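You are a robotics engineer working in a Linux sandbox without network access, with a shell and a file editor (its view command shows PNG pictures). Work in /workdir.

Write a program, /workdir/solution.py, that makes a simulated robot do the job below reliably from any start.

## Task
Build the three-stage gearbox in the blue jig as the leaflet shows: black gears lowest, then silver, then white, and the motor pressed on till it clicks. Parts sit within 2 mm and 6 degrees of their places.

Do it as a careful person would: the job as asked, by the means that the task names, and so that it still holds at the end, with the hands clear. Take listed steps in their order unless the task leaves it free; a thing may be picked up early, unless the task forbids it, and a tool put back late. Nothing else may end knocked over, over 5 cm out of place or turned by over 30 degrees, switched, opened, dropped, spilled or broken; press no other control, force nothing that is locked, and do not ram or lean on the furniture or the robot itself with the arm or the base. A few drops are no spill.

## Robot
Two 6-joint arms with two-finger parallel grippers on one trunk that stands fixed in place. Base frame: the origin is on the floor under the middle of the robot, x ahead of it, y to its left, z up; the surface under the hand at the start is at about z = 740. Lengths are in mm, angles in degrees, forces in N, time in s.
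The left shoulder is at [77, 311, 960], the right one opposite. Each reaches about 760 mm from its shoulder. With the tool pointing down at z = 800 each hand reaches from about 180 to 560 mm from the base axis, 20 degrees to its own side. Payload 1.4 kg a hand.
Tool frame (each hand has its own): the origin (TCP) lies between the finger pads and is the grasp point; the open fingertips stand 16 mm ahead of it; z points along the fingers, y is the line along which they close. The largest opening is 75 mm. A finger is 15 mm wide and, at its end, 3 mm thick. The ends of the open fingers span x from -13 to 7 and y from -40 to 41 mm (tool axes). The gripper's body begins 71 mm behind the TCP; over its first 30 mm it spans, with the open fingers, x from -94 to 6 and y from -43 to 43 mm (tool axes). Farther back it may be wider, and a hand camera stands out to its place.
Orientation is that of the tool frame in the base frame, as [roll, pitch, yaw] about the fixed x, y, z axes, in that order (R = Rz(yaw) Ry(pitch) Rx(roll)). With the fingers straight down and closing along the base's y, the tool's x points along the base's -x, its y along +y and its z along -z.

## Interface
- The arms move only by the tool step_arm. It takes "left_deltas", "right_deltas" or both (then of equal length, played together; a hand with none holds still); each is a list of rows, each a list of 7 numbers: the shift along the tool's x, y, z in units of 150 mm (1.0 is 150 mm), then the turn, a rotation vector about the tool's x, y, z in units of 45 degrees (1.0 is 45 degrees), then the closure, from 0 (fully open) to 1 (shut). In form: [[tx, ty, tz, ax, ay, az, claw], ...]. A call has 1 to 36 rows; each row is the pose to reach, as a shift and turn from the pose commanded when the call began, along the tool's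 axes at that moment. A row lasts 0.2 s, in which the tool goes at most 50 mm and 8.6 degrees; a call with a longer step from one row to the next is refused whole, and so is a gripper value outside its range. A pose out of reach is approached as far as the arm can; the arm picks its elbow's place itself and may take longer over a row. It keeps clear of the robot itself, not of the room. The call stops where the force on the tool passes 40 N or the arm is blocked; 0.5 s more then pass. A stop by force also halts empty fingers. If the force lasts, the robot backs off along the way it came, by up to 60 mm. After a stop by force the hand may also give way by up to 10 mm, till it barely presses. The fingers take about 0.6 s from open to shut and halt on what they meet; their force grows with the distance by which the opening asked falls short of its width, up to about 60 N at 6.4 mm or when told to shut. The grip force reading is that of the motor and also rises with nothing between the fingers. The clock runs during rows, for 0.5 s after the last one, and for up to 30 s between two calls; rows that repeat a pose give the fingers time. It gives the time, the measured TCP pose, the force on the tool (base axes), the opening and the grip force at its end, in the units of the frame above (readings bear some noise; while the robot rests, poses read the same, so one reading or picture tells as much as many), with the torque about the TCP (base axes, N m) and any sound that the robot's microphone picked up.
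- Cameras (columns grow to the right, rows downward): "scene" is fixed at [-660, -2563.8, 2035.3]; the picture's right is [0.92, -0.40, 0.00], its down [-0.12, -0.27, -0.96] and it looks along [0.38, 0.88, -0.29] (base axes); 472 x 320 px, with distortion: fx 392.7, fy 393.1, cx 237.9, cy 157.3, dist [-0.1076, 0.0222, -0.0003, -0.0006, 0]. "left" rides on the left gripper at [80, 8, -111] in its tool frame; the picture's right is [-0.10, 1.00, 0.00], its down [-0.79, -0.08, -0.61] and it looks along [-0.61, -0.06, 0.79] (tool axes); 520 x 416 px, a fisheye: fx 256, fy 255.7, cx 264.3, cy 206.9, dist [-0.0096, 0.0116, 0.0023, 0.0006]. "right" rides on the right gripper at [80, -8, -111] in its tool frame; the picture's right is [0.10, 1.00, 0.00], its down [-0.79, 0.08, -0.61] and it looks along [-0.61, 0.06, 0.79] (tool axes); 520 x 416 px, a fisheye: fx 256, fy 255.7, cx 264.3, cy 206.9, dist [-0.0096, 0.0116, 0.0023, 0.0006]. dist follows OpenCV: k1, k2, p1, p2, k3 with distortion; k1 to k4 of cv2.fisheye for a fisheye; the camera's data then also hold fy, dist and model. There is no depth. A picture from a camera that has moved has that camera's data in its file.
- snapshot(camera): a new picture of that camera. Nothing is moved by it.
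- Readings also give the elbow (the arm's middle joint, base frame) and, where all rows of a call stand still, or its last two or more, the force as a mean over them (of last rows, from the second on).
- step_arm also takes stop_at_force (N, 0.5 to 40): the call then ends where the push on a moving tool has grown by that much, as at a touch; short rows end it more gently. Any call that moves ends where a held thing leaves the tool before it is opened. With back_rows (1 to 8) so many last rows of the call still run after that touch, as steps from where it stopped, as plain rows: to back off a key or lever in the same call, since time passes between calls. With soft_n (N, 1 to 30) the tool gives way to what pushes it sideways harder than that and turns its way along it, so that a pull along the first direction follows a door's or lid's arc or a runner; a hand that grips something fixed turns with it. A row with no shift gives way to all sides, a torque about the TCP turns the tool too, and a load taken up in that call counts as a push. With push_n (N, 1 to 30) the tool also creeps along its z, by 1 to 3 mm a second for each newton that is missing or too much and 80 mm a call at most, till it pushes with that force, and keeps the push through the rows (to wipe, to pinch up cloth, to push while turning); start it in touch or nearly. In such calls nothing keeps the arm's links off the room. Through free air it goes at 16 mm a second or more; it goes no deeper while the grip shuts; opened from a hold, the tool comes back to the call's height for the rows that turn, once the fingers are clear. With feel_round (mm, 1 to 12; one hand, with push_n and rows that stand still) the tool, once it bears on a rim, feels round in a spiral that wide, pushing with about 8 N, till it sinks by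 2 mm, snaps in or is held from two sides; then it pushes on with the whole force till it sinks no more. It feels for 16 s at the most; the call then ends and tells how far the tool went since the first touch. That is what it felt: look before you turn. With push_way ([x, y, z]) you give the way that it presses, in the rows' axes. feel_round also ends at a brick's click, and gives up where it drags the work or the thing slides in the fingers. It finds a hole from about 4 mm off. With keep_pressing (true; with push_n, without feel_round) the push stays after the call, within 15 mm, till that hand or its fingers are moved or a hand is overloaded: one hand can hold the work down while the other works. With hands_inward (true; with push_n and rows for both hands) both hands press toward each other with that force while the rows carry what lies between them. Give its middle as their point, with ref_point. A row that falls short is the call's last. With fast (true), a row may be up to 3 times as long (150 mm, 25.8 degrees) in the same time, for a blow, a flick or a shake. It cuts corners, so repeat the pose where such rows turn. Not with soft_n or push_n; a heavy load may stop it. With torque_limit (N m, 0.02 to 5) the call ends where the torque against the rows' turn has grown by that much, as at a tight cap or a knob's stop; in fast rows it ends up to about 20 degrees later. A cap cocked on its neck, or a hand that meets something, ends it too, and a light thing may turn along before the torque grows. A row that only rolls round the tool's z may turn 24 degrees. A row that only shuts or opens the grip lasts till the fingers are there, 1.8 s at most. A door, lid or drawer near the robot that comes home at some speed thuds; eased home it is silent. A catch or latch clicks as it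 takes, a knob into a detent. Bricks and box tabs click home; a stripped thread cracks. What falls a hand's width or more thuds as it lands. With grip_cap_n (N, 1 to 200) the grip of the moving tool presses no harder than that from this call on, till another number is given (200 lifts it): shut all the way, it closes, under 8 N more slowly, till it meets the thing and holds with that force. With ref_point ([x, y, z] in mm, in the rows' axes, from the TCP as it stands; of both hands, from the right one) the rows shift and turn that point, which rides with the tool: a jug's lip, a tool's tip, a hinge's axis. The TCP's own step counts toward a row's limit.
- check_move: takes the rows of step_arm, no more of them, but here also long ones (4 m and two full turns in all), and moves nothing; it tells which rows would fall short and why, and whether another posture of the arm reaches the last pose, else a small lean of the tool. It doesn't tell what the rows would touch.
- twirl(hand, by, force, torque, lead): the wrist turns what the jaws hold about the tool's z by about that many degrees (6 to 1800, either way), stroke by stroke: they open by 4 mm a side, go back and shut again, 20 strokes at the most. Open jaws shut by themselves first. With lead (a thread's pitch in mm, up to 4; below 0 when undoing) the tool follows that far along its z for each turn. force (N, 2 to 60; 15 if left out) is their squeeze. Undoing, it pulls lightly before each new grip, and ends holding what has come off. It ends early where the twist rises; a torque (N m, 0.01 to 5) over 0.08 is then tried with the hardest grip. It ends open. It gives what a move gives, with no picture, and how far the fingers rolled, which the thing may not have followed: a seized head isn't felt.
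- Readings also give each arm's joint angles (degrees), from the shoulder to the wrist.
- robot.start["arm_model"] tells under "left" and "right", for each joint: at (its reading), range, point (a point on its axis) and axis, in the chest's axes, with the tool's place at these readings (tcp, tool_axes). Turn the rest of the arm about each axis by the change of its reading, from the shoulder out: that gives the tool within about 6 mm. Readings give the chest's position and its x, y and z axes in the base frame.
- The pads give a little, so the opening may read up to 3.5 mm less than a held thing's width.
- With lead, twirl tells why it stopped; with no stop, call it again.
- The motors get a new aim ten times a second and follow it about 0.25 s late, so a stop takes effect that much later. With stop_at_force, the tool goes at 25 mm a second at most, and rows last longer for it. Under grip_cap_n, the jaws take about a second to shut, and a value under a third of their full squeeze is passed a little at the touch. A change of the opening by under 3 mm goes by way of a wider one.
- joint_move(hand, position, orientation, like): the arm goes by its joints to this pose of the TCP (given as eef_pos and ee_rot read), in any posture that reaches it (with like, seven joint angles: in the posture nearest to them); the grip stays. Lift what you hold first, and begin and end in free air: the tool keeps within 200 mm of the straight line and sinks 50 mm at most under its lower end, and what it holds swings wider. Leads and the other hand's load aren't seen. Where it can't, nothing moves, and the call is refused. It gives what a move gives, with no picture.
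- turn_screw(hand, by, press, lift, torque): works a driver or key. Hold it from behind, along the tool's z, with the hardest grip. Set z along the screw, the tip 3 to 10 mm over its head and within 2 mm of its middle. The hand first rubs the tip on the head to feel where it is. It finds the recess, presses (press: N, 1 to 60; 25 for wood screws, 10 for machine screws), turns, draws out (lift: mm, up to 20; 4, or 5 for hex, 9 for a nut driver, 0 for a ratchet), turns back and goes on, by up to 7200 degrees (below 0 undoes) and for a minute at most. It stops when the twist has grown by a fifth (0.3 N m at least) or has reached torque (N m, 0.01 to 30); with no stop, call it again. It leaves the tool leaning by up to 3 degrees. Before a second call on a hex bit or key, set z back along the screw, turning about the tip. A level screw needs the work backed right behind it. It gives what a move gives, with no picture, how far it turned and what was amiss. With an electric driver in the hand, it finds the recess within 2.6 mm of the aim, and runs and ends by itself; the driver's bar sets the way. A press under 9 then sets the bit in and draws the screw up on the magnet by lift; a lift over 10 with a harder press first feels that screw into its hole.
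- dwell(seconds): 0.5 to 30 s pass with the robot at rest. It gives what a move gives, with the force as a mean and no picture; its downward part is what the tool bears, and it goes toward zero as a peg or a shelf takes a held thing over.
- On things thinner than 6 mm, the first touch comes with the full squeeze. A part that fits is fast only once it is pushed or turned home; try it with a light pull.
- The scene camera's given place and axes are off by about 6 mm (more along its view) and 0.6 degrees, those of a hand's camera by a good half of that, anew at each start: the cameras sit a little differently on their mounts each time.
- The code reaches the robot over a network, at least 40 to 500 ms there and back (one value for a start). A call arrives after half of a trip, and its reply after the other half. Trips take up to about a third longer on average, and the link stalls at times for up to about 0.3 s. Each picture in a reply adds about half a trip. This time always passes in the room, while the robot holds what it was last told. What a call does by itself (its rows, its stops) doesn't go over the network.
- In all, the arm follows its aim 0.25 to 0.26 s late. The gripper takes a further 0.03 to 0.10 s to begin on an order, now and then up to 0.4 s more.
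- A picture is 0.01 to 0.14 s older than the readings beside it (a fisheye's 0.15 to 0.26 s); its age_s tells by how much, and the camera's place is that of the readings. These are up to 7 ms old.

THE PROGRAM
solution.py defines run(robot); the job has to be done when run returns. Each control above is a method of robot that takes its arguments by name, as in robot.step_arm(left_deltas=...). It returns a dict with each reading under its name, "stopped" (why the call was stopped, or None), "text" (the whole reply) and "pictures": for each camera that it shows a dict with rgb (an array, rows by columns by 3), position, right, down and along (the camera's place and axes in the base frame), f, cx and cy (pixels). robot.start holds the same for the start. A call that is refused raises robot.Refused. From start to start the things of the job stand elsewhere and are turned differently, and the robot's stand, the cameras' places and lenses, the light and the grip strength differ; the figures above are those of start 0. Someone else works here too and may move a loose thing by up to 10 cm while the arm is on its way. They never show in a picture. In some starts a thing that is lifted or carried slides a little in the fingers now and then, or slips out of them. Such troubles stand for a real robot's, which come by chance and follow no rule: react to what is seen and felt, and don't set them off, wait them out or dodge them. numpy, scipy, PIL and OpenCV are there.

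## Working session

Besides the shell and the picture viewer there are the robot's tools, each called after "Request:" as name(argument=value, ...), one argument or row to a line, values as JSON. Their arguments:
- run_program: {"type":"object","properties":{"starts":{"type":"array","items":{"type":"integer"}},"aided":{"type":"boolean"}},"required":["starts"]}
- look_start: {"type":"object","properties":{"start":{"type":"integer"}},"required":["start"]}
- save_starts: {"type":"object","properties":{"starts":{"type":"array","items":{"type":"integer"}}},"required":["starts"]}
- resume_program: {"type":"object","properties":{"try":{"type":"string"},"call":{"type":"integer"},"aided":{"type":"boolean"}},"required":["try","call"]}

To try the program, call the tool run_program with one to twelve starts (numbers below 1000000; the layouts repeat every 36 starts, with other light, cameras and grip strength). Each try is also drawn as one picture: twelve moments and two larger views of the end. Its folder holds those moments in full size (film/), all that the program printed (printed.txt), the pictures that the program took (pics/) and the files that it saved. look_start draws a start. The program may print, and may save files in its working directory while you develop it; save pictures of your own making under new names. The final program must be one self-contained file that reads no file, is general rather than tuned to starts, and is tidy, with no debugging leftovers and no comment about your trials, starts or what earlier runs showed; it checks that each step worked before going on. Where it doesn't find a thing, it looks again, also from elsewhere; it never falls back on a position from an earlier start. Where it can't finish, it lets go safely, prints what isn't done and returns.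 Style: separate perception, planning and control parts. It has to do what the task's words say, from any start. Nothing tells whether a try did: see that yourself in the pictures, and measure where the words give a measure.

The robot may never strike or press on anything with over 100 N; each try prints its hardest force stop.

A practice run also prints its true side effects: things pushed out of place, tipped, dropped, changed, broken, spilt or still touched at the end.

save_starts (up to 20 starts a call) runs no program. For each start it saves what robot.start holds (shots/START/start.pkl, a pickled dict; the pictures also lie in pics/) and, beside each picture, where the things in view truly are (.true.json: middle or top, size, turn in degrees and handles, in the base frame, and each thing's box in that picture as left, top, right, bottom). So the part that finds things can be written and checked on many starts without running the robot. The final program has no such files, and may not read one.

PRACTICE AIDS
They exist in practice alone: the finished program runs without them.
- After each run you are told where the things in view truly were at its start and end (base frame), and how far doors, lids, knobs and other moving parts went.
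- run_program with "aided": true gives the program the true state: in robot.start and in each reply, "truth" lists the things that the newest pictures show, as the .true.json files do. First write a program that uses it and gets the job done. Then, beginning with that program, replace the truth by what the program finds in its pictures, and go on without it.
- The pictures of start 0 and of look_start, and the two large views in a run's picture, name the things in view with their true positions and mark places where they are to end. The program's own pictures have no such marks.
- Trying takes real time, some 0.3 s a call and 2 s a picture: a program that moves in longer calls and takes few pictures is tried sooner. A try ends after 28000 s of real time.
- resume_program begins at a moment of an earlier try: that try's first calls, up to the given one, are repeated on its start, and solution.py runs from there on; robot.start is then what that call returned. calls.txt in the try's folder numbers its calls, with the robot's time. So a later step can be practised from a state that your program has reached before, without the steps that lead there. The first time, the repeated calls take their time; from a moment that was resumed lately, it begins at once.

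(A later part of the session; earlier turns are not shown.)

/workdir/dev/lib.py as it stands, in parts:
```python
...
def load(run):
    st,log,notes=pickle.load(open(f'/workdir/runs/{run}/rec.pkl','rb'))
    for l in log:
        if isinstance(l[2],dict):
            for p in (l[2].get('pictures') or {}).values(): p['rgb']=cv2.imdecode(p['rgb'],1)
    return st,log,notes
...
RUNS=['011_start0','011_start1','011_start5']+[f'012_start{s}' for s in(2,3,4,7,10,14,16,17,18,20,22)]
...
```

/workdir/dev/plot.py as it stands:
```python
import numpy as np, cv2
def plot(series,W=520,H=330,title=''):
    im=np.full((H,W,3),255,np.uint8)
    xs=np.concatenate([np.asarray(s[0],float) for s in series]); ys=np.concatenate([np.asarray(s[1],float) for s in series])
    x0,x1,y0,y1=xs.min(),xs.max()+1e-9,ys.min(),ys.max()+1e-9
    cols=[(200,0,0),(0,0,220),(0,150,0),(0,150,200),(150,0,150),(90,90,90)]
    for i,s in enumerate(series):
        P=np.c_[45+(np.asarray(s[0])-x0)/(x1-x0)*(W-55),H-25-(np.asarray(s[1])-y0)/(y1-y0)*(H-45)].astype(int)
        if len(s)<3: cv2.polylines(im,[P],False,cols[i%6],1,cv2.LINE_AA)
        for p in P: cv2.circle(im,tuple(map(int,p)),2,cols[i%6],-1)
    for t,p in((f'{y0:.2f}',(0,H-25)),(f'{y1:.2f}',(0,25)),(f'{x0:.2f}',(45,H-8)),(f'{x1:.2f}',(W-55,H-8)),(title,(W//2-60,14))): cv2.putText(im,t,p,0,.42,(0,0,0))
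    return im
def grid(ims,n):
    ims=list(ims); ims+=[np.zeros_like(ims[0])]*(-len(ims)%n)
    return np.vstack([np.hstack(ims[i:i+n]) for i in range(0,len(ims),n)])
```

```bash
cd /workdir; cat dev/x2.py dev/rec.py dev/build.py dev/lib.py dev/sh.py
```

```text
KN = {'gear cover': COVER, 'ball bearing': BEARING, 'output spindle': SPINDLE, 'planet carrier': CARRIER, 'geared motor': MOTOR, 'gear tray': TRAY, 'leaflet': LEAFLET, **{k.name + ' gear': k for k in PLANETS + RINGS}}
GR = {COVER: (26.5, 58), BEARING: (3, 26), SPINDLE: (45, 43), CARRIER: (10, 43), MOTOR: (32, 36.4), **{k: (2, 16) for k in PLANETS}, **{k: (4, 58) for k in RINGS}}
def viewq(arm, X, yaw, pitch, ang, d):
    az = heading(X - arm.chain.base)
    R = turn('z', az) @ turn('y', 180 - pitch) @ turn('z', -yaw)
    ray = R[:3, :3] @ [-np.sin(ang * RAD), 0, np.cos(ang * RAD)]
    T = shift(*(X - d * ray - R[:3, :3] @ arm.sensor.mount[:3, 3])) @ R
    q = arm.chain.solve(T)
    return q if arm.chain.margin(q) > 6 and T[2, 3] > 850 else None
class X:
    def __init__(s, robot, J):
        s.robot = robot; s.b = Bench(); s.arms = [Arm(robot, n, s.b.belief) for n in ('right', 'left')]; s.done = []
        s.jig = s.b.add(JIG, shift(*J, TABLE) @ turn('z', 90), [8, 8, .1, .03, .03, 3]); s.truth(robot.start)
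        for a in s.arms[::-1]: s.park(a)
        for a in s.arms[::-1]:
            P = s.jig.pose[:3, 3] + (0, 0, 35)
            a.move(a.chain.solve(hand_pose(a.chain, heading(P - a.chain.base), 400, 950, 10)))
            for yaw, pitch, ang, d in [(0, 10, 10, 240), (55, 15, 15, 220), (30, 30, 20, 200), (-30, 30, 10, 220), (-55, 10, 25, 230), (0, 0, 35, 250)]:
                for extra in range(0, 40, 5):
                    q = viewq(a, P, yaw, pitch + extra, ang, d)
                    if q is not None: a.move(q); s.look(a, 'cal', s.jig); break
            a.move(a.chain.solve(hand_pose(a.chain, heading(P - a.chain.base), 400, 950, 10)))
            if a.side > 0: s.park(a)
    def park(s, a): a.move(a.chain.solve(hand_pose(a.chain, 65 * a.side, 330, 980, 0)))
    def truth(s, rep):
        for t in rep.get('truth') or []:
            k = KN[t['name']]
            if sum(o.kind is k for o in s.b.things) < k.count and not any(o.kind is k and length(o.middle()[:2] - t['centre'][:2]) < 15 for o in s.b.things):
                s.b.add(k, shift(*t['centre'][:2], t['foot_top_z'][0]) @ turn('z', t['yaw'] + (90 if k in (SPINDLE, CARRIER, LEAFLET) else 0)), [2, 2, .3, .1, .1, 2])
    def look(s, a, tag, *things):
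        p = a.picture(); rep = s.robot.log[-1][2]; out = []
        for t in things:
            f = s.b.observe(p, t); out.append('%s %.2f/%.0f' % (t.kind.name, f.support, f.surprise))
        s.robot.notes.append(dict(tag=tag, arm=a.name, call=len(s.robot.log) - 1, play=a.play.copy(), opening=a.opening, values=a.sensor.values.copy(), things=[(t.kind.name, t.pose.copy()) for t in things]))
        s.truth(rep)
        if tag != 'cal': print('  ', tag, ' '.join(out))
        return rep
    def true_of(s, rep, t):
        c = [u for u in rep.get('truth') or [] if KN[u['name']] is t.kind]
        if c:
            u = min(c, key=lambda u: length(t.middle() - u['centre'])); print('    truth', u['centre'], u['foot_top_z'], u['yaw'], u['tilt'], 'est', t.pose[:3, 3], heading(t.pose[:3, 0]).round(1), tilt_of(t.pose).round(1))
    def plan(s, part, goal, arms=None, want=13):
        low, width = GR[part.kind]; best = []
        A, Pi = [g.ravel() for g in np.meshgrid(np.arange(0, 360, 10), [5, 13, 20, 27, 34, 41, 48])]
        G = grasp_pose(A, Pi, low); balls = hand_balls(min(75, width + 12)); others = [t for t in s.b.things if t is not part]
        own = clearance(placed(hand_balls(width + 3)[:, :], G), [Thing(part.kind, np.eye(4))])
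        for a in arms or s.arms:
            def cost(pose, things, balls):
                T = pose @ G; q = a.chain.solve(T); m = np.minimum(a.chain.margin(q), a.chain.margin(a.chain.solve(shift(z=45) @ T))); c = np.full(len(G), 1e9); ok = (m > 5) & (own > 0.5)
                if ok.any(): c[ok] = 3 * np.maximum(5 - clearance(placed(balls, T[ok]), things), 0) ** 2 + (q[ok, 5] / 40) ** 2 + (np.maximum(25 - m[ok], 0) / 6) ** 2
                return c
            c1 = cost(part.pose, others, balls) + ((Pi - want) / 7) ** 2
            for k in np.arange(0, 360, part.kind.period or 20):
                c = c1 + cost(goal @ turn('z', k), [t for t in others if t is not s.jig], hand_balls(width + 6)); i = c.argmin(); best.append((c[i], a, G[i], k, A[i], Pi[i]))
        return min(best, key=lambda b: b[0])
    def over(s, a, T, z=900):
        up = a.tool(); up[2, 3] = max(up[2, 3], z)
        while a.chain.margin(a.chain.solve(up)) < 4: up[:2, 3] += 0.03 * (a.chain.base[:2] - up[:2, 3])
        hi = T.copy(); hi[2, 3] = max(hi[2, 3], z)
        while a.chain.margin(a.chain.solve(hi)) < 4: hi[:2, 3] += 0.03 * (a.chain.base[:2] - hi[:2, 3])
        a.move(a.aim(up), a.aim(hi), a.aim(T), speed=.7)
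    def pick(s, part, goal, **kw):
        c, a, G, k, ang, pitch = s.plan(part, goal, **kw); print(part.kind.name, a.name, 'cost %.1f' % c, ang, pitch, k); low, width = GR[part.kind]
        o = s.arms[a.side < 0]
        if abs(o.q[0] - 65 * o.side) > 3: s.over(o, o.tool(), 950); s.park(o)
        a.asked_opening = min(75, width + 14)
        s.over(a, shift(z=part.kind.shape.height - low + 14) @ part.pose @ G); rep = s.look(a, 'above', part)
        u = min([u for u in rep['truth'] if KN[u['name']] is part.kind], key=lambda u: length(part.middle() - u['centre']))
        if length(part.middle()[:2] - u['centre'][:2]) > 6:
            print('   MOVED'); part.place = shift(*u['centre'][:2], u['foot_top_z'][0]) @ turn('z', u['yaw'] + (90 if part.kind in (SPINDLE, CARRIER) else 0)); s.b.belief.reset(part, np.diag([2, 2, .3, .1, .1, 2]) ** 2); return s.pick(part, goal, **kw)
        a.glide(shift(z=3) @ part.pose @ G, .15); T = part.pose @ G
        e = a.settle(T, T[:3, 3], np.array([1, 1, 1, .3, .3, .2]), .7); print('   at grasp', a.error(T, T[:3, 3]))
        s.look(a, 'at', part)
        a.grip(width - 6, 5); s.b.take(part, a.sensor); print('   grip', a.opening, a.reply[a.name + '_finger_force'], a.error(T, T[:3, 3]))
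        a.glide(shift(z=35) @ a.tool(), .25); g0 = part.place.copy(); s.true_of(s.look(a, 'held', part), part); print('   in hand', difference(part.place, g0), a.opening)
        return a, k
    def place(s, a, part, base, offset, depth, spread, miss=(0, 0), press=3):
        goal = lambda up: shift(*miss, up) @ base.pose @ offset @ inverse(part.place)
        pt = lambda: part.pose[:3, 3] + part.pose[:3, 2] * (25 if part.kind is COVER else 9 if part.kind is MOTOR else 0)
        stack = [s.jig] + [t for t in s.done[-4:] if t.kind is not BEARING]
        s.over(a, goal(depth + 14), 900 + GR[part.kind][0]); s.look(a, 'over', *stack, part)
        if part.kind is COVER: depth = 5.5
        W = np.array([1, 1, .25, .3, .3, .5 if part.kind.period else .02])
        a.glide(goal(depth + 3.5), .12); a.settle(goal(depth + 3), pt(), W, .45); s.look(a, 'hover', *stack, part); print('   e', a.error(goal(depth + 3), pt()))
        a.settle(goal(depth + 3), pt(), W, .35); print('   e', a.error(goal(depth + 3), pt()))
        for up in (depth / 2, -press):
            a.glide(goal(up), .04); print('   down', a.error(goal(0), pt()), np.array(a.reply[a.name + '_force']), a.command - a.q, a.reply['stopped'], a.reply.get('sound'))
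        s.true_of(s.look(a, 'down'), part)
        a.grip(min(75, GR[part.kind][1] + 6), 3); s.b.put(part, base, offset, spread); s.done.append(part)
        a.glide(shift(z=30) @ a.tool(), .25); s.true_of(s.look(a, 'left', *stack, part), part)
    def get(s, kind):
        return min([t for t in s.b.things if t.kind is kind and t not in s.done], key=lambda t: length(t.middle() - s.arms[0].chain.base))
    def step(s, kind, base, offset, depth, spread=(.3, .3, 2, .3, .3, .5), want=13, **kw):
        print('----'); part = s.get(kind); a, k = s.pick(part, base.pose @ offset, want=want); s.place(a, part, base, offset @ turn('z', k), depth, spread, **kw); s.robot.checkpoint(len(s.done), s); print('  CHECK', len(s.done), s.robot.checks[len(s.done)][0]); return part
import pickle, time, traceback, io, os
np.set_printoptions(precision=2, suppress=True, linewidth=200)
_run = run
class Recorder:
    def __init__(s, robot):
        s._r = robot; s.start = robot.start; s.Refused = robot.Refused; s.log = []; s.notes = []; s.base = 0; s.checks = {}
    def __getattr__(s, name):
        f = getattr(s._r, name)
        def call(**kw):
            t = time.time()
            try: out = f(**kw)
            except s.Refused as e:
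                s.log.append((name, kw, str(e), 0)); raise
            o = dict(out)
            if o.get('pictures'): o['pictures'] = {k: {**p, 'rgb': cv2.imencode('.png', p['rgb'])[1]} for k, p in o['pictures'].items()}
            s.log.append((name, kw, o, time.time() - t)); return out
        return call
    def checkpoint(s, tag, state):
        class P(pickle.Pickler):
            def persistent_id(p, o):
                if o is s: return 'robot'
                if isinstance(o, Kind): return 'kind ' + o.name
                if isinstance(o, type) and globals().get(o.__name__) is o: return 'class ' + o.__name__
        b = io.BytesIO(); P(b, 2).dump(state); s.checks[tag] = (s.base + len(s.log), b.getvalue())
    def restore(s, run, tag):
        n, data = pickle.load(open(f'/workdir/runs/{run}/checks.pkl', 'rb'))[tag]; s.base = n
        class U(pickle.Unpickler):
            def persistent_load(u, i):
                if i == 'robot': return s
                if i[:5] == 'class': return globals()[i[6:]]
                return next(k for k in [JIG, KIT_PLATE, TRAY, LEAFLET, *PARTS] if k.name == i[5:])
        return U(io.BytesIO(data)).load()
def run(robot):
    r = Recorder(robot); t = time.time()
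    try: _run(r)
    except Exception: print(traceback.format_exc()[-900:])
    pickle.dump((r.start, r.log, r.notes), open('rec.pkl', 'wb')); pickle.dump(r.checks, open('checks.pkl', 'wb'))
    print('calls', len(r.log), 'pics', sum(l[0] == 'snapshot' for l in r.log), 'real %.0f cpu %.0f' % (time.time() - t, time.process_time()))
"""build.py [extra dev files]: src/*.py (+ extras, + recorder) -> solution.py ; 'final' = no extras"""
import sys,glob
def source(): return ''.join(open(f).read() for f in sorted(glob.glob('/workdir/src/*.py')))
if __name__=='__main__':
    s=source()
    if sys.argv[1:]!=['final']:
        for f in sys.argv[1:]+['rec']: s+='\n\n'+open(f'/workdir/dev/{f}.py').read()
    open('/workdir/solution.py','w').write(s); compile(s,'solution.py','exec'); print(s.count('\n'),'lines')
import os; os.environ['OMP_NUM_THREADS']=os.environ['OPENBLAS_NUM_THREADS']='1'
import sys,glob,pickle,time,json; sys.path.insert(0,'/workdir/dev')
for _f in sorted(glob.glob('/workdir/src/*.py')): exec(compile(open(_f).read(),_f,'exec'))
from plot import grid,plot
np.set_printoptions(precision=2,suppress=True,linewidth=200)
def load(run):
    st,log,notes=pickle.load(open(f'/workdir/runs/{run}/rec.pkl','rb'))
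    for l in log:
        if isinstance(l[2],dict):
            for p in (l[2].get('pictures') or {}).values(): p['rgb']=cv2.imdecode(p['rgb'],1)
    return st,log,notes
def bgr(p,gamma=.75): return np.ascontiguousarray((255*(np.asarray(p)[...,::-1]/255.)**gamma).astype(np.uint8))
class FakeStart:
    def __init__(s,st): s.start=st
def setup(run):
    st,log,notes=load(run); B=Belief(); arms={n:Arm(FakeStart(st),n,B) for n in('right','left')}
    pics=[]
    for n in notes:
        rep=log[n[2]][2]; p=Picture(rep['pictures'][n[1]],arms[n[1]].sensor,n[3],n[4]); p.tag=n[0]; p.name=n[1]; p.truth=rep.get('truth'); pics.append(p)
    return B,arms,pics
def draw(p,things,sc=3,half=75,gamma=.75,text='',others=None,c=None):
    uv=np.vstack([visible_edges(p,t,[o for o in (others or things) if o is not t])[0] for t in things])
    if c is None: c=p.project(apply(things[0].pose,things[0].kind.shape.middle))
    c=np.clip(np.array(c).astype(int),half,[520-half,416-half]); x0,y0=c-half
    im=cv2.resize(bgr(p.rgb[y0:y0+2*half,x0:x0+2*half],gamma),None,fx=sc,fy=sc,interpolation=cv2.INTER_CUBIC)
    for u in ((uv-[x0,y0]+.5)*sc-.5): cv2.circle(im,(int(round(u[0])),int(round(u[1]))),1 if sc>2.5 else 0,(0,0,255),-1)
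    im=np.ascontiguousarray(im[::-1,::-1]); cv2.putText(im,text,(3,16),0,.5,(0,255,255),1); return im
RUNS=['011_start0','011_start1','011_start5']+[f'012_start{s}' for s in(2,3,4,7,10,14,16,17,18,20,22)]
def ready(run):
    B,arms,pics=setup(run); vals,J=pickle.load(open('/workdir/dev/calibs.pkl','rb'))[run]
    for n,a in arms.items(): a.sensor.values[:]=vals[n]
    for p in pics: p.place()
    return B,arms,pics,J
def truths(pics):
    th={}
    for p in pics:
        for t in p.truth or []: th[(t['name'],tuple(t['centre']))]=t
    return list(th.values())
def orthoT(pics,T,x0,x1,y0,y1,res,pw=8):
    X,Y=np.meshgrid(np.arange(x0,x1,res),np.arange(y1,y0,-res)); P=apply(T,np.dstack([X,Y,0*X]).reshape(-1,3)); acc=np.zeros((len(P),3)); W=np.zeros(len(P))
    for p in pics:
        d=length(P-p.eye); w=p.shows(P,4)*((p.eye[2]-P[:,2])/d**2*300)**pw
        im=cv2.remap(p.rgb,p.project(P).reshape(*X.shape,2).astype(np.float32),None,cv2.INTER_CUBIC).reshape(-1,3); acc+=im*w[:,None]; W+=w
    return np.clip(acc/(W[:,None]+1e-30),0,255).reshape(*X.shape,3)
KN={'gear cover':COVER,'ball bearing':BEARING,'output spindle':SPINDLE,'planet carrier':CARRIER,'geared motor':MOTOR,'gear tray':TRAY,'leaflet':LEAFLET,**{k.name+' gear':k for k in PLANETS+RINGS}}
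def truth_thing(t):
    k=KN[t['name']]; return Thing(k,shift(*t['centre'][:2],t['foot_top_z'][0])@turn('z',t['yaw']+(90 if k in(SPINDLE,CARRIER,LEAFLET) else 0)))
def rows_for(B,p,t): return B.rows((t,np.eye(6)),(p.sensor,-p.sensor.camera_jacobian(p,t.pose[:3,3])))
KINDS={k.name:k for k in [JIG,KIT_PLATE,TRAY,LEAFLET,*PARTS]}
def shots(run,start=None):
    st,log,notes=load(run); st0=load(start)[0] if start else st; B=Belief(); arms={n:Arm(FakeStart(st0),n,B) for n in('right','left')}; out=[]
    import copy
    for n in notes:
        if not isinstance(n,dict): continue
        sen=copy.copy(arms[n['arm']].sensor); sen.values=n['values']; rep=log[n['call']][2]
        p=Picture(rep['pictures'][n['arm']],sen,n['play'],n['opening']); p.tag=n['tag']; p.name=n['arm']; p.truth=rep.get('truth'); p.things=[Thing(KINDS[k],T) for k,T in n['things']]; p.call=n['call']; out.append(p)
    return out
def crop(p,sc=3,half=60,marks=True,gamma=.75):
    c=p.project(p.things[-1].middle()) if p.things else p.project(apply(p.tool,[0,0,14]))
    ts=p.things if marks and p.things else [Thing(PLANETS[0],shift(z=-1000))]
    return draw(p,ts,sc,half,gamma,f'{p.call} {p.tag}',c=c)
from lib import *
import argparse; ap=argparse.ArgumentParser(); ap.add_argument('run'); ap.add_argument('--st'); ap.add_argument('--half',type=int,default=60); ap.add_argument('--sc',type=float,default=2.5); ap.add_argument('--cols',type=int,default=5); ap.add_argument('--no',action='store_true'); ap.add_argument('--tags'); ap.add_argument('--sl',default=':')
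a=ap.parse_args(); P=[p for p in shots(a.run,a.st) if (p.tag in a.tags.split(',') if a.tags else p.tag!='cal')]; P=eval(f'P[{a.sl}]')
cv2.imwrite('/workdir/view/a.png',grid([crop(p,a.sc,a.half,not a.no) for p in P],a.cols))
```

```bash
cd /workdir; cat dev/y.py; cat dev/x1.py; tail -40 runs/017_start14/printed.txt; ls runs/017_start14 runs/016_start14; cat dev/c8.py
```

```text
def run(robot):
    B = Belief(); a = Arm(robot, 'right', B); rng = np.random.default_rng(int(abs(robot.start['right_eef_pos'][0]) * 10))
    D = np.array([1, 1, 1, -1, 1, 1.]); F = a.FRICTION; U = np.array([.5, 1.1, 1.2, .6, .6, .6])
    for mode in rng.permutation(6):
        a.move(a.chain.solve(hand_pose(a.chain, rng.uniform(10, 35), rng.uniform(400, 500), 900, rng.uniform(10, 25), rng.uniform(-60, 60)))); q0 = a.q.copy()
        scale, ramp = [(1, [1]), (1, [.45, .8, 1]), (1.6, [1]), (1.6, [.45, .8, 1]), (1.6, [.3, .6, .8, .93, 1]), (2.5, [.4, .75, .93, 1])][mode]
        for n in range(14):
            m = np.array([1, 1, 1, 1, 1, 1.]) if n >= 10 else np.array([0, 1, 0, 1, 1, 1.]) if n >= 6 else np.array([0, 0, 0, 1, 1, 1.])
            goal = np.where(m, q0 + rng.uniform(-.3, .3, 6), a.q); start = goal - m * D * U * scale; before = a.q.copy()
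            a.send([start - m * D * F] * 2 + [start + m * D * F + (goal - start) * t for t in [*ramp, 1]])
            robot.notes.append(('nudge', mode, m, a.q - goal, before, a.command.copy(), a.q.copy()))
    for n in range(24):
        a.move(a.chain.solve(hand_pose(a.chain, rng.uniform(10, 35), rng.uniform(400, 500), 865, rng.uniform(10, 25), rng.uniform(-60, 60)))) if n % 4 == 0 else a.move(a.q - step, speed=.2)
        m = np.array([0, 0, 0, 1, 1, 1.]); start = a.q - m * D * U; a.send([start - m * D * F] * 2 + [start + m * D * F + m * D * U * t for t in (.45, .8, 1, 1)])
        T0 = a.chain.tool(a.q); J = a.chain.jacobian(a.q, T0[:3, 3]); depth = rng.choice([6, 12]); step = np.zeros(6); step[[1, 3]] = np.linalg.lstsq(J[:3, [1, 3]], [0, 0, -depth], rcond=None)[0]
        k = rng.choice([2, 4, 7]); q = a.q.copy(); d = np.sign(step); ts = 1 - (1 - np.arange(1, k + 1) / k) ** 1.5
        a.send([q + d * F] + [q + d * F + step * t for t in [*ts, 1]])
        e = a.chain.tool(a.q)[:3, 3] - T0[:3, 3] + (0, 0, depth); robot.notes.append(('down', depth, k, turn('z', -q[0])[:3, :3] @ e, a.q - q - step, step))
def hand_pose(arm, azimuth, radius, z, pitch, yaw=0.):
    return shift(*arm.chain.base[:2]) @ turn('z', azimuth) @ shift(radius, 0, z) @ turn('y', 180 - pitch) @ turn('z', -yaw)
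def viewq(arm, X, yaw, pitch, ang, d):
    az = heading(X - arm.chain.base)
    R = turn('z', az) @ turn('y', 180 - pitch) @ turn('z', -yaw)
    ray = R[:3, :3] @ [-np.sin(ang * RAD), 0, np.cos(ang * RAD)]
    T = shift(*(X - d * ray - R[:3, :3] @ arm.sensor.mount[:3, 3])) @ R
    q = arm.chain.solve(T)
    return q if arm.chain.margin(q) > 6 and T[2, 3] > 850 else None
def run(robot):
    B = Belief(); arms = [Arm(robot, n, B) for n in ('right', 'left')]
    park = lambda a: a.move(a.chain.solve(hand_pose(a, 65 * a.side, 330, 980, 0)))
    for a in arms[::-1]: park(a)
    cands = []
    def snap(a, tag):
        p = a.picture(); robot.notes.append((tag, a.name, len(robot.log) - 1, a.play.copy(), a.opening, a.command.copy(), a.q.copy(), a.lag.copy())); return p
    for a in arms:
        for az, r, pitch in [(50, 500, 15), (20, 500, 15), (-10, 500, 15), (-38, 500, 15), (-36, 330, 0), (0, 310, 0), (36, 310, 0)]:
            a.move(a.chain.solve(hand_pose(a, az * a.side, r, 930, pitch))); p = snap(a, 'survey')
            R, G, Bl = cv2.split(p.rgb); m = ((Bl > 1.25 * G) & (Bl > 1.7 * R) & (Bl > 25)).astype(np.uint8)
            n, lab, st, ce = cv2.connectedComponentsWithStats(m)
            for i in range(1, n):
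                if st[i, 4] < 300: continue
                X = p.at_height(np.argwhere(lab == i)[:, ::-1].astype(float), 775.)
                c = X.mean(0); ext = np.percentile(length(X - c), 98)
                if 30 < ext < 60 and 250 < c[0] < 700 and p.shows(c + 55 * np.array([[1, 0, 0], [-1, 0, 0], [0, 1, 0], [0, -1, 0]])).all(): cands.append(c)
        park(a)
    J = np.median(cands, 0); print('jig', J.round(), len(cands))
    for a in arms:
        a.move(a.chain.solve(hand_pose(a, heading(J - a.chain.base), 400, 950, 10)))
        for yaw, pitch, ang, d in [(0, 10, 10, 240), (55, 15, 15, 220), (30, 30, 20, 200), (-30, 30, 10, 220), (-55, 10, 25, 230), (0, 0, 35, 250)]:
            for extra in range(0, 40, 5):
                q = viewq(a, J, yaw, pitch + extra, ang, d)
                if q is not None: a.move(q); snap(a, 'jig'); break
        a.move(a.chain.solve(hand_pose(a, heading(J - a.chain.base), 400, 950, 10))); park(a)
    print('lag', arms[0].lag.round(2).tolist())
   hover jig 0.87/2 white ring 0.38/13 motor 0.65/3
   e [ 3.9  -3.8   2.5  -0.15 -1.6  -0.15]
CHECK m 512
   down [ 3.22 -3.99 -0.79 -0.69 -0.88  0.28] [-7.7  9.   0.1] [-0.36  1.1  -0.08 -2.12 -1.01  0.37] None None
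   down [ 0.48 -1.4  -0.65 -0.18 -0.21 -0.06] [ 2.2 -2.3  4.3] [-0.29  1.39  0.57 -2.2  -0.64 -0.52] None None
   down 
    truth [476.0, -149.0, 873.0] [835.0, 911.0] -90.0 0 est [ 476.14 -148.03  835.56] -89.8 0.3
   press [ 0.37 -0.79  0.29 -0.11 -0.15 -0.01] [ 5.  -4.5  9.3] [-0.26  2.59  1.26  0.3  -0.77 -0.57] None None []
   press [ 0.76 -0.98  1.96 -0.25 -0.23 -0.12] [-7.   8.6  8.2] [-0.21  3.74  2.01  2.67 -0.75 -0.5 ] None None []
   press [ 1.34 -0.91  2.88 -0.16 -0.15 -0.09] [-1.1  1.  12.4] [-0.16  5.24  2.14  5.56 -0.86 -0.52] None None []
   press [ 1.71 -1.2   4.2  -0.32 -0.21 -0.09] [ 2.  -1.4 14.8] [-0.13  6.4   2.95  7.84 -0.89 -0.57] None None []
   press [-0.29 -0.99  0.34  0.09  0.07 -0.3 ] [0.  0.3 2.6] [-0.27  7.99  3.82 10.28 -1.01 -0.5 ] stopped in row 3 (left hand): the arm was blocked; the commanded pose is now the measured one None []
clock: 876.5
left_eef_pos: [467.1, -146.6, 890.2]
left_ee_rot: [-175.4, 42.1, 133.0]
left_force: [0.0, 0.3, 2.6]
left_wrist_torque: [0.16, -0.03, 0.08]
left_gripper_width: 37.0
left_finger_force: 52.3
left_joint angles: [46.3, 51.1, 0.0, 59.1, 27.8, 85.0, -0.5]
left_elbow: [214.3, 136.4, 1125.0]
right_eef_pos: [197.5, -595.1, 994.0]
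right_ee_rot: [-179.8, -1.0, 115.3]
right_force: [0.1, 0.3, 0.5]
right_wrist_torque: [-0.03, -0.02, 0.02]
right_gripper_width: 64.4
right_finger_force: 0.2
right_joint angles: [-64.9, 23.0, 0.0, 73.8, 84.2, 90.2, -0.2]
right_elbow: [112.2, -410.5, 1204.3]
left joints allow a turn about the tool's z of: [120.0, -120.0]
chest position: [-0.2, 0.1, 960.1]
chest axes: [[1.0, 0.0, 0.0001], [0.0, 1.0, -0.0001], [-0.0001, 0.0001, 1.0]]
head pan, tilt: [-10.7, 60.3]
stops so far: 1
stopped in row 3 (left hand): the arm was blocked; the commanded pose is now the measured one
   down 
    truth [477.0, -150.0, 873.0] [834.0, 911.0] -89.0 0 est [ 476.9  -148.44  834.57] -89.5 0.1
   left 
    truth [475.0, -152.0, 873.0] [832.0, 913.0] -89.0 2 est [ 497.65 -166.62 1012.54] -91.2 20.4
calls 161 pics 37 real 347 cpu 14
runs/016_start14:
calls.txt
checks.pkl
film
film.png
pics
printed.txt
rec.pkl
solution.py

runs/017_start14:
calls.txt
checks.pkl
film
film.png
pics
printed.txt
rec.pkl
solution.py
from lib import *
import re
def observe(B,p,t,others=(),update=True):
    p.place(); H=rows_for(B,p,t); f=fit_edges(p,t,B.spread(H)+np.diag([.2**2]*3+[.05**2]*3),others)
    if update and f.support>.45 and f.surprise<40: B.update(H,f.measured,f.noise); p.place()
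    return f
cal={}
for r in RUNS:
    B,arms,pics=setup(r); J=[float(v) for v in re.search(r'jig \[(.*)\]',open(f'/workdir/runs/{r}/printed.txt').read())[1].split()]
    jig=Thing(JIG,shift(J[0],J[1],TABLE)@turn('z',90)); B.reset(jig,np.diag([15,15,.1,.03,.03,6])**2); F=[]
    V=[p for p in pics if p.tag=='jig']
    for p in V: p.sensor.moved_to(p.q,p.play); F.append(observe(B,p,jig))
    sd=np.sqrt(B.covariance.diagonal()[-6:]); j1=jig.pose[:3,3].copy()
    plate=Thing(KIT_PLATE,jig.pose@shift(258,0)); B.reset(plate,np.diag([4,4,.5,.03,.03,1])**2)
    things=[truth_thing(t) for t in truths(pics) if t['tilt']<1]; true={t:t.pose.copy() for t in things}
    for t in things: B.reset(t,np.diag([6,6,.3,.2,.2,3])**2)
    things=[jig,plate]+things; G=[]
    for p in sorted([p for p in pics if p.tag=='survey'],key=lambda p:length(p.eye-jig.pose[:3,3])):
        p.sensor.moved_to(p.q,p.play); p.place()
        for t in sorted(things,key=lambda t:-t.kind.shape.radius):
            if t.kind in(TRAY,LEAFLET) or length(t.middle()-p.eye)>420 or (t is not plate and not p.shows(t.middle()[None])[0]): continue
            f=observe(B,p,t,[o for o in things if o is not t and o.kind is not LEAFLET and length(o.middle()-t.middle())<o.kind.shape.radius+t.kind.shape.radius+70])
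            if f.count: G.append(f)
    E=np.array([t.pose[:2,3]-true[t][:2,3] for t in true if t.kind not in(TRAY,LEAFLET)])
    print(r,j1,sd[:2],jig.pose[:3,3],np.array([f.surprise for f in F]).round(0),'bad',sum(f.support<.45 or f.surprise>40 for f in G),'/',len(G),'err',E.mean(0),E.std(0))
    for a in arms.values(): a.sensor.values[36:]=0
    cal[r]=({n:a.sensor.values for n,a in arms.items()},jig.pose)
pickle.dump(cal,open('calibs.pkl','wb'))
```

View /workdir/start0/pics/000_scene.png

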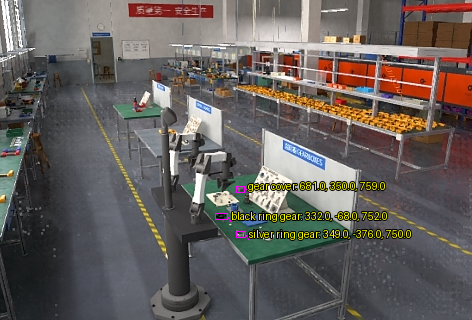

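```bash
cd /workdir; cat runs/017_start14/printed.txt | head -70; tail -30 runs/017_start14/solution.py | head -5; grep -n "def run" -A40 runs/017_start14/solution.py | head -70
```

```text
----
carrier right cost 58.9 0 13 0
   above carrier 0.78/1
   at grasp [0.33 0.24 0.22 0.23 0.19 0.38]
   at carrier 0.78/3
   grip 41.7 31.9 [1.53 0.48 0.03 0.39 0.02 0.32]
   held carrier 0.68/3
    truth [474.0, -39.0, 783.0] [770.0, 795.0] -70.0 1 est [473.55 -39.16 771.03] 19.1 0.6
   in hand [ 1.04 -0.17 -0.2  -0.36  0.22  0.46] 41.7
   over jig 0.93/3 silver planet 0.30/4 silver planet 0.00/inf silver planet 0.51/0 silver ring 0.79/7 carrier 0.65/7
   hover jig 0.95/0 silver planet 0.37/2 silver planet 0.00/inf silver planet 0.55/2 silver ring 0.79/3 carrier 0.66/5
   e [-1.82 -0.72  1.34 -0.1   0.66  0.39]
   e [ 0.83  0.27 -0.22  0.28  0.35 -0.4 ]
   down [ 3.49  0.97 -1.37  0.15 -0.5   0.  ] [-3.8 -0.1  1.4] [-0.11  1.12  0.05 -0.59 -0.57  0.65] None None
   down [-1.31 -1.75 -1.88 -0.26  0.09 -0.05] [-7.9 -3.  -1.4] [-0.16  0.96 -0.86 -1.22 -0.36  0.6 ] None None
   down 
    truth [478.0, -148.0, 833.0] [821.0, 845.0] -88.0 1 est [ 477.64 -147.81  821.31] 0.2 0.3
   left jig 0.94/2 silver planet 0.49/5 silver planet 0.00/inf silver planet 0.50/1 silver ring 0.82/5 carrier 0.64/19
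    truth [479.0, -148.0, 832.0] [820.0, 843.0] -88.0 0 est [ 478.14 -148.17  819.85] 1.9 0.3
  CHECK 13 395
----
white planet right cost 46.8 0 20 20
   above white planet 0.60/6
   at grasp [-0.59 -0.32  0.9  -0.15  0.33 -0.21]
   at white planet 0.57/7
   grip 13.7 32.2 [-0.22 -0.45  1.21 -0.05  0.33 -0.36]
   held white planet 0.71/4
    truth [392.0, -326.0, 788.0] [783.0, 793.0] 1.0 0 est [ 392.44 -326.51  782.77] 1.2 0.6
   in hand [-0.95  0.02  0.33  0.03  1.09 -0.16] 13.7
   over jig 0.91/6 silver planet 0.00/inf silver planet 0.48/1 silver ring 0.81/5 carrier 0.64/1 white planet 0.81/2
   hover jig 0.94/1 silver planet 0.00/inf silver planet 0.68/1 silver ring 0.80/4 carrier 0.68/1 white planet 0.71/4
   e [ 0.57 -0.03  1.55 -0.04 -0.34  4.  ]
   e [-0.2   0.02  1.48 -0.06 -0.2   3.96]
   down [ 0.32 -0.82 -5.04  0.    0.21 -0.1 ] [0.7 1.4 3.1] [-0.27  1.22  0.62 -0.64 -0.59 -0.55] None None
   down [ 0.16 -0.87 -3.12 -0.06  0.14 -0.12] [-0.3 -0.1  3.2] [-0.23  1.21  0.55 -0.82 -0.58 -0.54] None None
   down 
    truth [494.0, -147.0, 842.0] [837.0, 848.0] 22.0 2 est [ 494.04 -146.61  837.65] 22.2 0.6
   left jig 0.82/3 silver planet 0.00/inf silver planet 0.63/2 silver ring 0.82/4 carrier 0.57/2 white planet 0.75/6
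    truth [494.0, -147.0, 839.0] [834.0, 844.0] 22.0 0 est [ 494.1  -147.2   835.35] 22.3 0.3
  CHECK 14 422
----
white planet right cost 21.7 10 20 240
   above white planet 0.26/4
   MOVED
white planet right cost 21.5 150 20 100
   above white planet 0.71/2
   at grasp [0.53 0.24 1.82 0.06 0.01 0.07]
   at white planet 0.71/2
   grip 13.5 31.3 [-0.68  0.71  1.61  0.21  0.31  0.55]
   held white planet 0.69/2
    truth [404.0, -254.0, 783.0] [778.0, 788.0] -148.0 1 est [ 404.48 -254.19  777.21] -147.9 0.2
   in hand [-1.5   0.04  0.51  0.05  0.58 -0.04] 13.5
   over jig 0.97/3 silver planet 0.69/1 silver ring 0.82/3 carrier 0.56/3 white planet 0.70/3 white planet 0.77/4
   hover jig 0.98/2 silver planet 0.62/1 silver ring 0.80/3 carrier 0.72/3 white planet 0.71/2 white planet 0.70/2
   e [-0.04  0.63 -0.07  0.4  -0.16 -2.91]
   e [-0.01 -0.12  1.35  0.43 -0.03 -3.6 ]
   down [-0.59 -0.06 -4.71  0.03  0.28  0.04] [ 0.6 -1.   3.2] [ 0.18  1.12  0.76 -0.65  0.43  0.49] None None
   down [-0.13 -0.28 -1.9   0.06 -0.01  0.18] [-1.  -0.8  2.7] [ 0.12  0.95  1.08 -1.09 -0.66  0.29] None None
   down 
    truth [469.0, -134.0, 841.0] [835.0, 846.0] -138.0 2 est [ 469.8  -134.12  836.17] -137.8 0.4
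   left jig 0.98/3 silver planet 0.67/1 silver ring 0.83/2 carrier 0.60/2 white planet 0.76/5 white planet 0.69/4
    truth [470.0, -134.0, 839.0] [834.0, 844.0] -138.0 0 est [ 469.57 -133.92  835.31] -137.6 0.4
  CHECK 15 452
----
white ring right cost 0.9 310 13 0
   above white ring 0.86/1
   at grasp [  8.01  -1.5  -11.61  -0.05  -1.28   0.39]
   at white ring 0.88/3
   grip 52.3 0.0 [  6.42  -0.57 -11.33   0.02  -0.99   0.66]
   held white ring 0.21/6
        def call(**kw):
            t = time.time()
            try: out = f(**kw)
            except s.Refused as e:
                s.log.append((name, kw, str(e), 0)); raise
1037:def run(robot):
1038-    s = robot.restore('016_start14', 12)
1039-    c = s.step(CARRIER, s.jig, shift(z=79.5) @ turn('z', -90), 9.5, spread=(.6, .6, .3, .5, .5, 3), press=0)
1040-    for k in range(2): s.step(PLANETS[2], c, turn('z', 120 * k) @ shift(16, 0, 14.5), 9.5, press=-2)
1041-    r = s.step(RINGS[2], s.jig, shift(z=89), 5.5, spread=(.3, .3, .5, .3, .3, .5))
1042-    part = s.get(MOTOR); off = shift(z=105 - 10); a, k = s.pick(part, s.jig.pose @ off); off = off @ turn('z', k)
1043-    goal = lambda up: shift(0, 0, up) @ s.jig.pose @ off @ inverse(part.place); pt = lambda: part.pose[:3, 3]
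1044-    s.over(a, goal(24), 940); s.look(a, 'over', s.jig, r, part); W = np.array([1, 1, .25, .3, .3, .5])
1045-    a.glide(goal(14), .12); a.settle(goal(13), pt(), W, .45); s.look(a, 'hover', s.jig, r, part); a.settle(goal(13), pt(), W, .35); print('   e', a.error(goal(13), pt()))
1046-    robot.checkpoint('m', (s, a, part, off)); print('CHECK m', robot.checks['m'][0])
1047-    for up in (6, 0):
1048-        a.glide(goal(up), .04); print('   down', a.error(goal(0), pt()), np.array(a.reply[a.name + '_force']), a.command - a.q, a.reply['stopped'], a.reply.get('sound'))
1049-    s.true_of(s.look(a, 'down'), part)
1050-    for n in range(8):
1051-        J = a.chain.jacobian(a.q, pt()); a.send([a.command + np.array([0, 80, 80, 10, 10, 10.]).clip(80 * np.eye(6)[0]) ** -1 * (J[2] * -3 / 1000 / RAD) / RAD * f for f in (.5, 1, 1)])
1052-        print('   press', a.error(goal(0), pt()), np.array(a.reply[a.name + '_force']), a.command - a.q, a.reply['stopped'], a.reply.get('sound'), [k for k in a.reply if 'ound' in k])
1053-        if a.reply['stopped']: break
1054-    print(a.reply['text']); s.true_of(s.look(a, 'down'), part)
1055-    a.grip(60); a.glide(shift(z=60) @ a.tool(), .25); s.true_of(s.look(a, 'left'), part)
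1056-
1057-
1058-import pickle, time, traceback, io, os
1059-np.set_printoptions(precision=2, suppress=True, linewidth=200)
1060-_run = run
1061-class Recorder:
1062-    def __init__(s, robot):
1063-        s._r = robot; s.start = robot.start; s.Refused = robot.Refused; s.log = []; s.notes = []; s.base = 0; s.checks = {}
1064-    def __getattr__(s, name):
1065-        f = getattr(s._r, name)
1066-        def call(**kw):
1067-            t = time.time()
1068-            try: out = f(**kw)
1069-            except s.Refused as e:
1070-                s.log.append((name, kw, str(e), 0)); raise
1071-            o = dict(out)
1072-            if o.get('pictures'): o['pictures'] = {k: {**p, 'rgb': cv2.imencode('.png', p['rgb'])[1]} for k, p in o['pictures'].items()}
1073-            s.log.append((name, kw, o, time.time() - t)); return out
1074-        return call
1075-    def checkpoint(s, tag, state):
1076-        class P(pickle.Pickler):
1077-            def persistent_id(p, o):
--
1090:def run(robot):
1091-    r = Recorder(robot); t = time.time()
1092-    try: _run(r)
1093-    except Exception: print(traceback.format_exc()[-900:])
1094-    pickle.dump((r.start, r.log, r.notes), open('rec.pkl', 'wb')); pickle.dump(r.checks, open('checks.pkl', 'wb'))
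1095-    print('calls', len(r.log), 'pics', sum(l[0] == 'snapshot' for l in r.log), 'real %.0f cpu %.0f' % (time.time() - t, time.process_time()))
```

View /workdir/runs/017_start14/film.png

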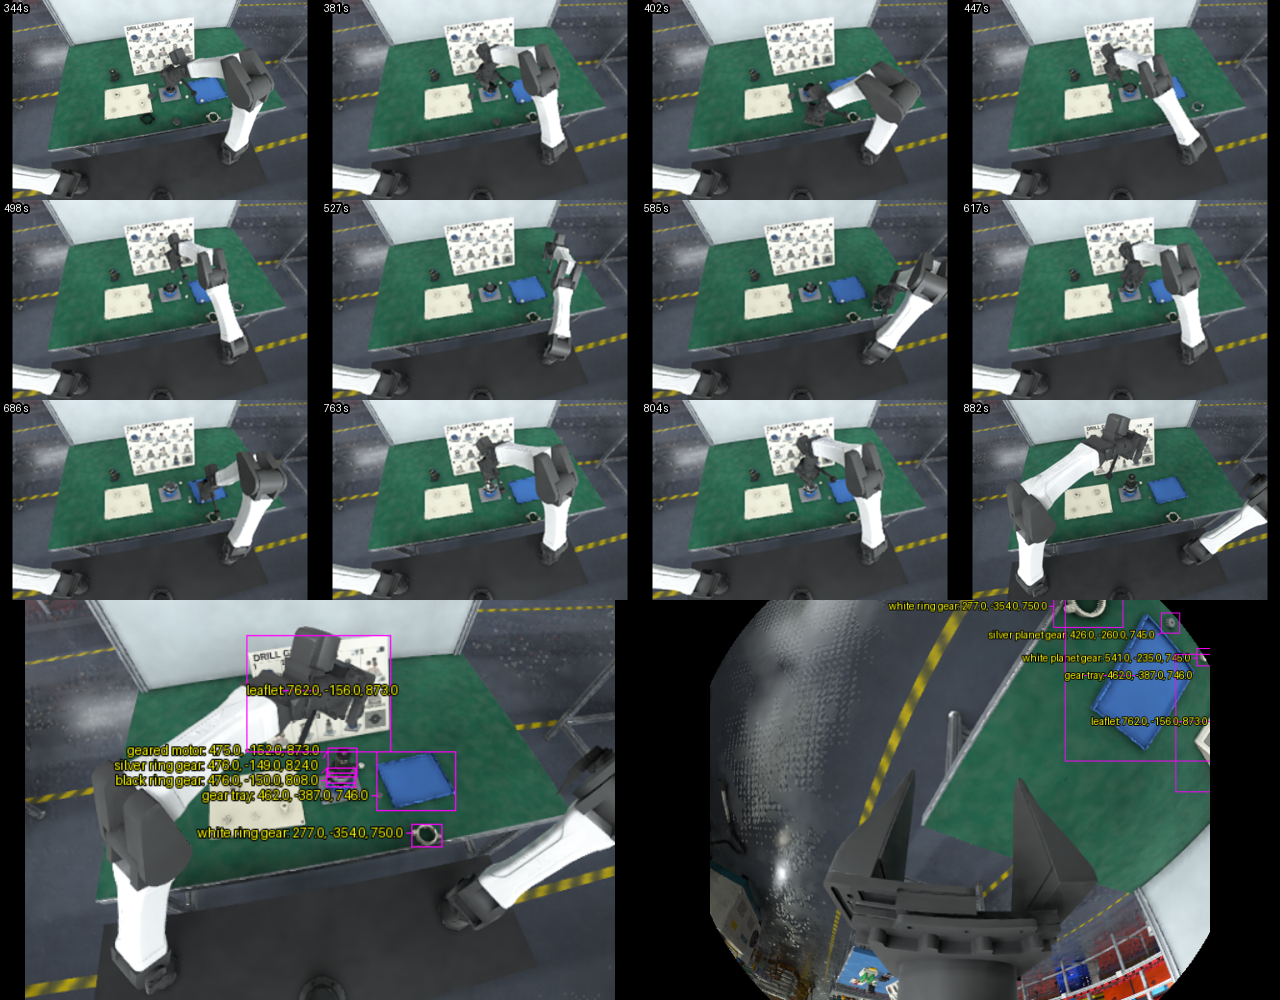

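```bash
cd /workdir/dev; cat > t1.py <<'E'
from lib import *
cal=pickle.load(open('calibs.pkl','rb'))
out={}
for r in RUNS:
    st,log,notes=load(r); th={}
    for l in log:
        for t in (l[2].get('truth') or []): th[(t['name'],tuple(t['centre']))]=t
    J=cal[r][1]; out[r]=(J,list(th.values()))
    print(r,J[:2,3].round(),' '.join('%s(%d,%d)'%(''.join(w[:2] for w in t['name'].split()[:2]),*t['centre'][:2]) for t in sorted(th.values(),key=lambda t:t['name'])))
pickle.dump(out,open('layouts.pkl','wb'))
E
python3 t1.py; ls ../shots
```

```text
011_start0 [476.  -0.] babe(493,-419) blpl(488,138) blpl(643,-184) blpl(518,-230) blri(332,-68) geco(681,350) getr(522,-198) gemo(622,87) le(781,-20) ousp(394,206) plca(469,322) plca(569,277) sipl(627,-2) sipl(314,-152) sipl(394,-184) siri(349,-376) whpl(460,93) whpl(519,-353) whpl(342,-220) whri(502,-502)
011_start1 [ 426. -150.] babe(523,-516) blpl(616,-576) blpl(323,-488) blpl(326,-106) blri(525,-60) geco(627,133) getr(485,-365) gemo(342,212) le(716,-144) ousp(366,-279) plca(445,52) plca(343,55) sipl(367,-377) sipl(284,-633) sipl(381,-598) siri(277,-337) whpl(305,-212) whpl(268,-108) whpl(452,-502) whri(657,-439)
011_start5 [ 526. -100.] babe(593,-476) blpl(462,-360) blpl(451,-180) blpl(420,-224) blri(359,-243) geco(615,67) getr(602,-277) gemo(669,193) le(839,-49) ousp(356,219) plca(609,-88) plca(413,344) sipl(348,-89) sipl(428,-12) sipl(775,-325) siri(478,-589) whpl(768,-391) whpl(485,-14) whpl(560,-261) whri(488,-432)
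012_start2 [ 475. -100.] babe(478,-451) blpl(568,-55) blpl(662,-532) blpl(661,-305) blri(307,-173) geco(482,138) getr(535,-315) gemo(542,264) le(790,-50) ousp(576,-126) plca(324,-3) plca(308,111) sipl(655,-482) sipl(516,-593) sipl(524,-549) siri(388,-479) whpl(319,-349) whpl(390,-23) whpl(423,-194) whri(333,-89)
012_start3 [526.   1.] babe(538,-448) blpl(477,-90) blpl(518,-185) blpl(618,-9) blri(400,19) geco(511,215) getr(579,-227) gemo(358,165) le(834,67) ousp(539,109) plca(554,351) plca(373,333) sipl(673,-421) sipl(464,-253) sipl(630,-91) siri(418,-477) whpl(406,-195) whpl(667,-371) whpl(552,-401) whri(374,-270)
012_start4 [425.  50.] babe(691,-268) blpl(552,250) blpl(483,142) blpl(522,-85) blri(254,35) geco(270,187) ousp(533,30) plca(401,363) plca(508,342) sipl(330,-74) sipl(254,-300) sipl(510,-127) siri(348,-344) whpl(631,-321) whpl(323,-214) whpl(349,-28) whri(468,-383)
012_start7 [526. -50.] babe(623,-101) blpl(505,50) blpl(496,-414) blpl(571,-329) blri(401,-202) geco(561,211) getr(559,-255) gemo(374,77) le(821,-156) ousp(693,361) plca(456,416) plca(373,202) sipl(453,-433) sipl(605,-408) sipl(613,-58) siri(650,-501) whpl(662,-20) whpl(385,-16) whpl(663,-408) whri(453,-552)
012_start10 [426.  -0.] babe(298,-358) blpl(264,0) blpl(285,-146) blpl(538,-24) blri(275,-210) geco(285,369) getr(500,-238) gemo(510,127) ousp(400,263) plca(315,240) plca(288,112) sipl(493,-300) sipl(381,-148) sipl(358,164) siri(410,-415) whpl(378,-314) whpl(520,19) whpl(443,-100) whri(297,-475)
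012_start14 [ 476. -150.] babe(455,-546) blpl(592,-184) blpl(648,-420) blpl(529,-591) blri(337,5) geco(391,-92) getr(462,-387) gemo(659,173) le(762,-156) ousp(310,154) plca(292,-149) plca(476,-38) sipl(624,-198) sipl(557,-70) sipl(681,-596) siri(312,-521) whpl(435,-246) whpl(541,-235) whpl(389,-326) whri(277,-354)
012_start16 [475.  51.] babe(428,-310) blpl(377,18) blpl(534,-294) blpl(375,-160) blri(603,108) geco(581,450) getr(535,-165) gemo(315,247) le(765,149) ousp(299,122) plca(298,-29) plca(487,380) sipl(362,-213) sipl(391,-73) sipl(397,-123) siri(346,-462) whpl(409,-259) whpl(500,140) whpl(317,-89) whri(688,-335)
012_start17 [476.  51.] babe(292,-322) blpl(556,-372) blpl(291,-45) blpl(690,-266) blri(338,37) geco(605,273) getr(535,-165) gemo(576,143) le(775,7) ousp(669,320) plca(465,427) plca(363,433) sipl(347,137) sipl(488,-80) sipl(475,-380) siri(369,-163) whpl(418,23) whpl(600,-29) whpl(552,-135) whri(364,-421)
012_start18 [ 527. -100.] babe(524,-521) blpl(732,-419) blpl(360,-185) blpl(437,-447) blri(416,-20) geco(631,-118) getr(585,-315) gemo(623,246) le(820,-149) ousp(733,158) plca(593,-8) plca(461,134) sipl(373,-241) sipl(488,-449) sipl(556,-188) siri(631,-554) whpl(418,-594) whpl(474,-354) whpl(436,-199) whri(403,-351)
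012_start20 [426.  51.] babe(545,-448) blpl(633,-143) blpl(376,-259) blpl(646,-251) blri(337,-82) geco(530,69) getr(485,-165) gemo(285,107) le(729,116) ousp(551,171) plca(360,15) plca(301,458) sipl(447,-39) sipl(431,-326) sipl(575,-218) siri(236,-86) whpl(253,-241) whpl(309,-7) whpl(418,-403) whri(318,-200)
012_start22 [475.  50.] babe(559,-366) blpl(495,152) blpl(419,-25) blpl(501,-325) blri(385,-99) geco(336,60) getr(535,-165) gemo(322,208) le(777,140) ousp(484,271) plca(598,51) plca(365,325) sipl(384,-22) sipl(354,-207) sipl(311,-228) siri(386,-348) whpl(545,-17) whpl(413,-221) whpl(613,-306) whri(279,-92)
0
1
10
11
12
13
14
15
16
17
18
19
2
20
21
22
23
3
4
5
6
7
8
9
```

```bash
cd /workdir; grep -n "^def run" -A12 runs/013_start14/solution.py | head -20;  grep -n "^def run" -A12 runs/015_start14/solution.py | head -14; python3 - <<'E'
import pickle
st,log,notes=pickle.load(open('/workdir/runs/017_start14/rec.pkl','rb'))
print(st.keys()); print(log[-2][2].keys()); print(log[-2][2]['text'])
E
```

```text
1030:def run(robot):
1031-    s = X(robot, (475, -150)); robot.checkpoint(0, s); print('CHECK 0', len(robot.log), s.jig.pose[:3, 3], len(s.b.things))
1032-    cover = s.step(COVER, s.jig, shift(z=20), 33)
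1033-
1034-
1035-import pickle, time, traceback, io, os
1036-np.set_printoptions(precision=2, suppress=True, linewidth=200)
1037-_run = run
1038-class Recorder:
1039-    def __init__(s, robot):
1040-        s._r = robot; s.start = robot.start; s.Refused = robot.Refused; s.log = []; s.notes = []; s.base = 0; s.checks = {}
1041-    def __getattr__(s, name):
1042-        f = getattr(s._r, name)
--
1067:def run(robot):
1068-    r = Recorder(robot); t = time.time()
1069-    try: _run(r)
1070-    except Exception: print(traceback.format_exc()[-900:])
1071-    pickle.dump((r.start, r.log, r.notes), open('rec.pkl', 'wb')); pickle.dump(r.checks, open('checks.pkl', 'wb'))
1072-    print('calls', len(r.log), 'pics', sum(l[0] == 'snapshot' for l in r.log), 'real %.0f cpu %.0f' % (time.time() - t, time.process_time()))
1033:def run(robot):
1034-    s = robot.restore('013_start14', 1); cover = s.done[0]
1035-    bearing = s.step(BEARING, cover, shift(z=26), 8, press=0)
1036-    sp = s.step(SPINDLE, cover, shift(z=37 - 46.5) @ turn('z', -90), 44.5, spread=(.3, .3, 2, .5, .5, 3))
1037-    for k in range(3): s.step(PLANETS[0], sp, turn('z', 120 * k) @ shift(16, 0, 50.5), 9.5)
1038-
1039-
1040-import pickle, time, traceback, io, os
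1041-np.set_printoptions(precision=2, suppress=True, linewidth=200)
1042-_run = run
1043-class Recorder:
1044-    def __init__(s, robot):
1045-        s._r = robot; s.start = robot.start; s.Refused = robot.Refused; s.log = []; s.notes = []; s.base = 0; s.checks = {}
--
dict_keys(['stopped', 'text', 'clock', 'left_eef_pos', 'left_ee_rot', 'left_force', 'left_wrist_torque', 'left_gripper_width', 'left_finger_force', 'left_joint angles', 'left_elbow', 'right_eef_pos', 'right_ee_rot', 'right_force', 'right_wrist_torque', 'right_gripper_width', 'right_finger_force', 'right_joint angles', 'right_elbow', 'chest position', 'chest axes', 'head pan, tilt', 'taken', 'truth', 'pictures', 'arm_model'])
dict_keys(['stopped', 'text', 'clock', 'left_eef_pos', 'left_ee_rot', 'left_force', 'left_wrist_torque', 'left_gripper_width', 'left_finger_force', 'left_joint angles', 'left_elbow', 'right_eef_pos', 'right_ee_rot', 'right_force', 'right_wrist_torque', 'right_gripper_width', 'right_finger_force', 'right_joint angles', 'right_elbow', "left joints allow a turn about the tool's z of", 'chest position', 'chest axes', 'head pan, tilt', 'stops so far', 'truth', 'pictures'])
clock: 881.6
left_eef_pos: [478.6, -150.0, 1063.4]
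left_ee_rot: [-175.4, 62.5, 133.6]
left_force: [-5.9, 5.3, -6.2]
left_wrist_torque: [-0.02, -0.14, 0.02]
left_gripper_width: 60.4
left_finger_force: 0.0
left_joint angles: [45.7, 35.4, 0.0, 59.7, 22.4, 84.8, -0.3]
left_elbow: [180.3, 176.8, 1174.4]
right_eef_pos: [197.6, -595.1, 994.0]
right_ee_rot: [-179.8, -1.0, 115.4]
right_force: [0.4, -1.0, 0.9]
right_wrist_torque: [0.0, 0.03, -0.01]
right_gripper_width: 64.4
right_finger_force: 0.0
right_joint angles: [-64.9, 23.0, 0.0, 73.8, 84.1, 90.2, -0.2]
right_elbow: [112.2, -410.5, 1204.3]
left joints allow a turn about the tool's z of: [120.0, -120.0]
chest position: [-0.1, 0.0, 960.1]
chest axes: [[1.0, 0.0, 0.0], [0.0, 1.0, 0.0], [0.0, 0.0, 1.0]]
head pan, tilt: [-10.7, 60.3]
stops so far: 1
```

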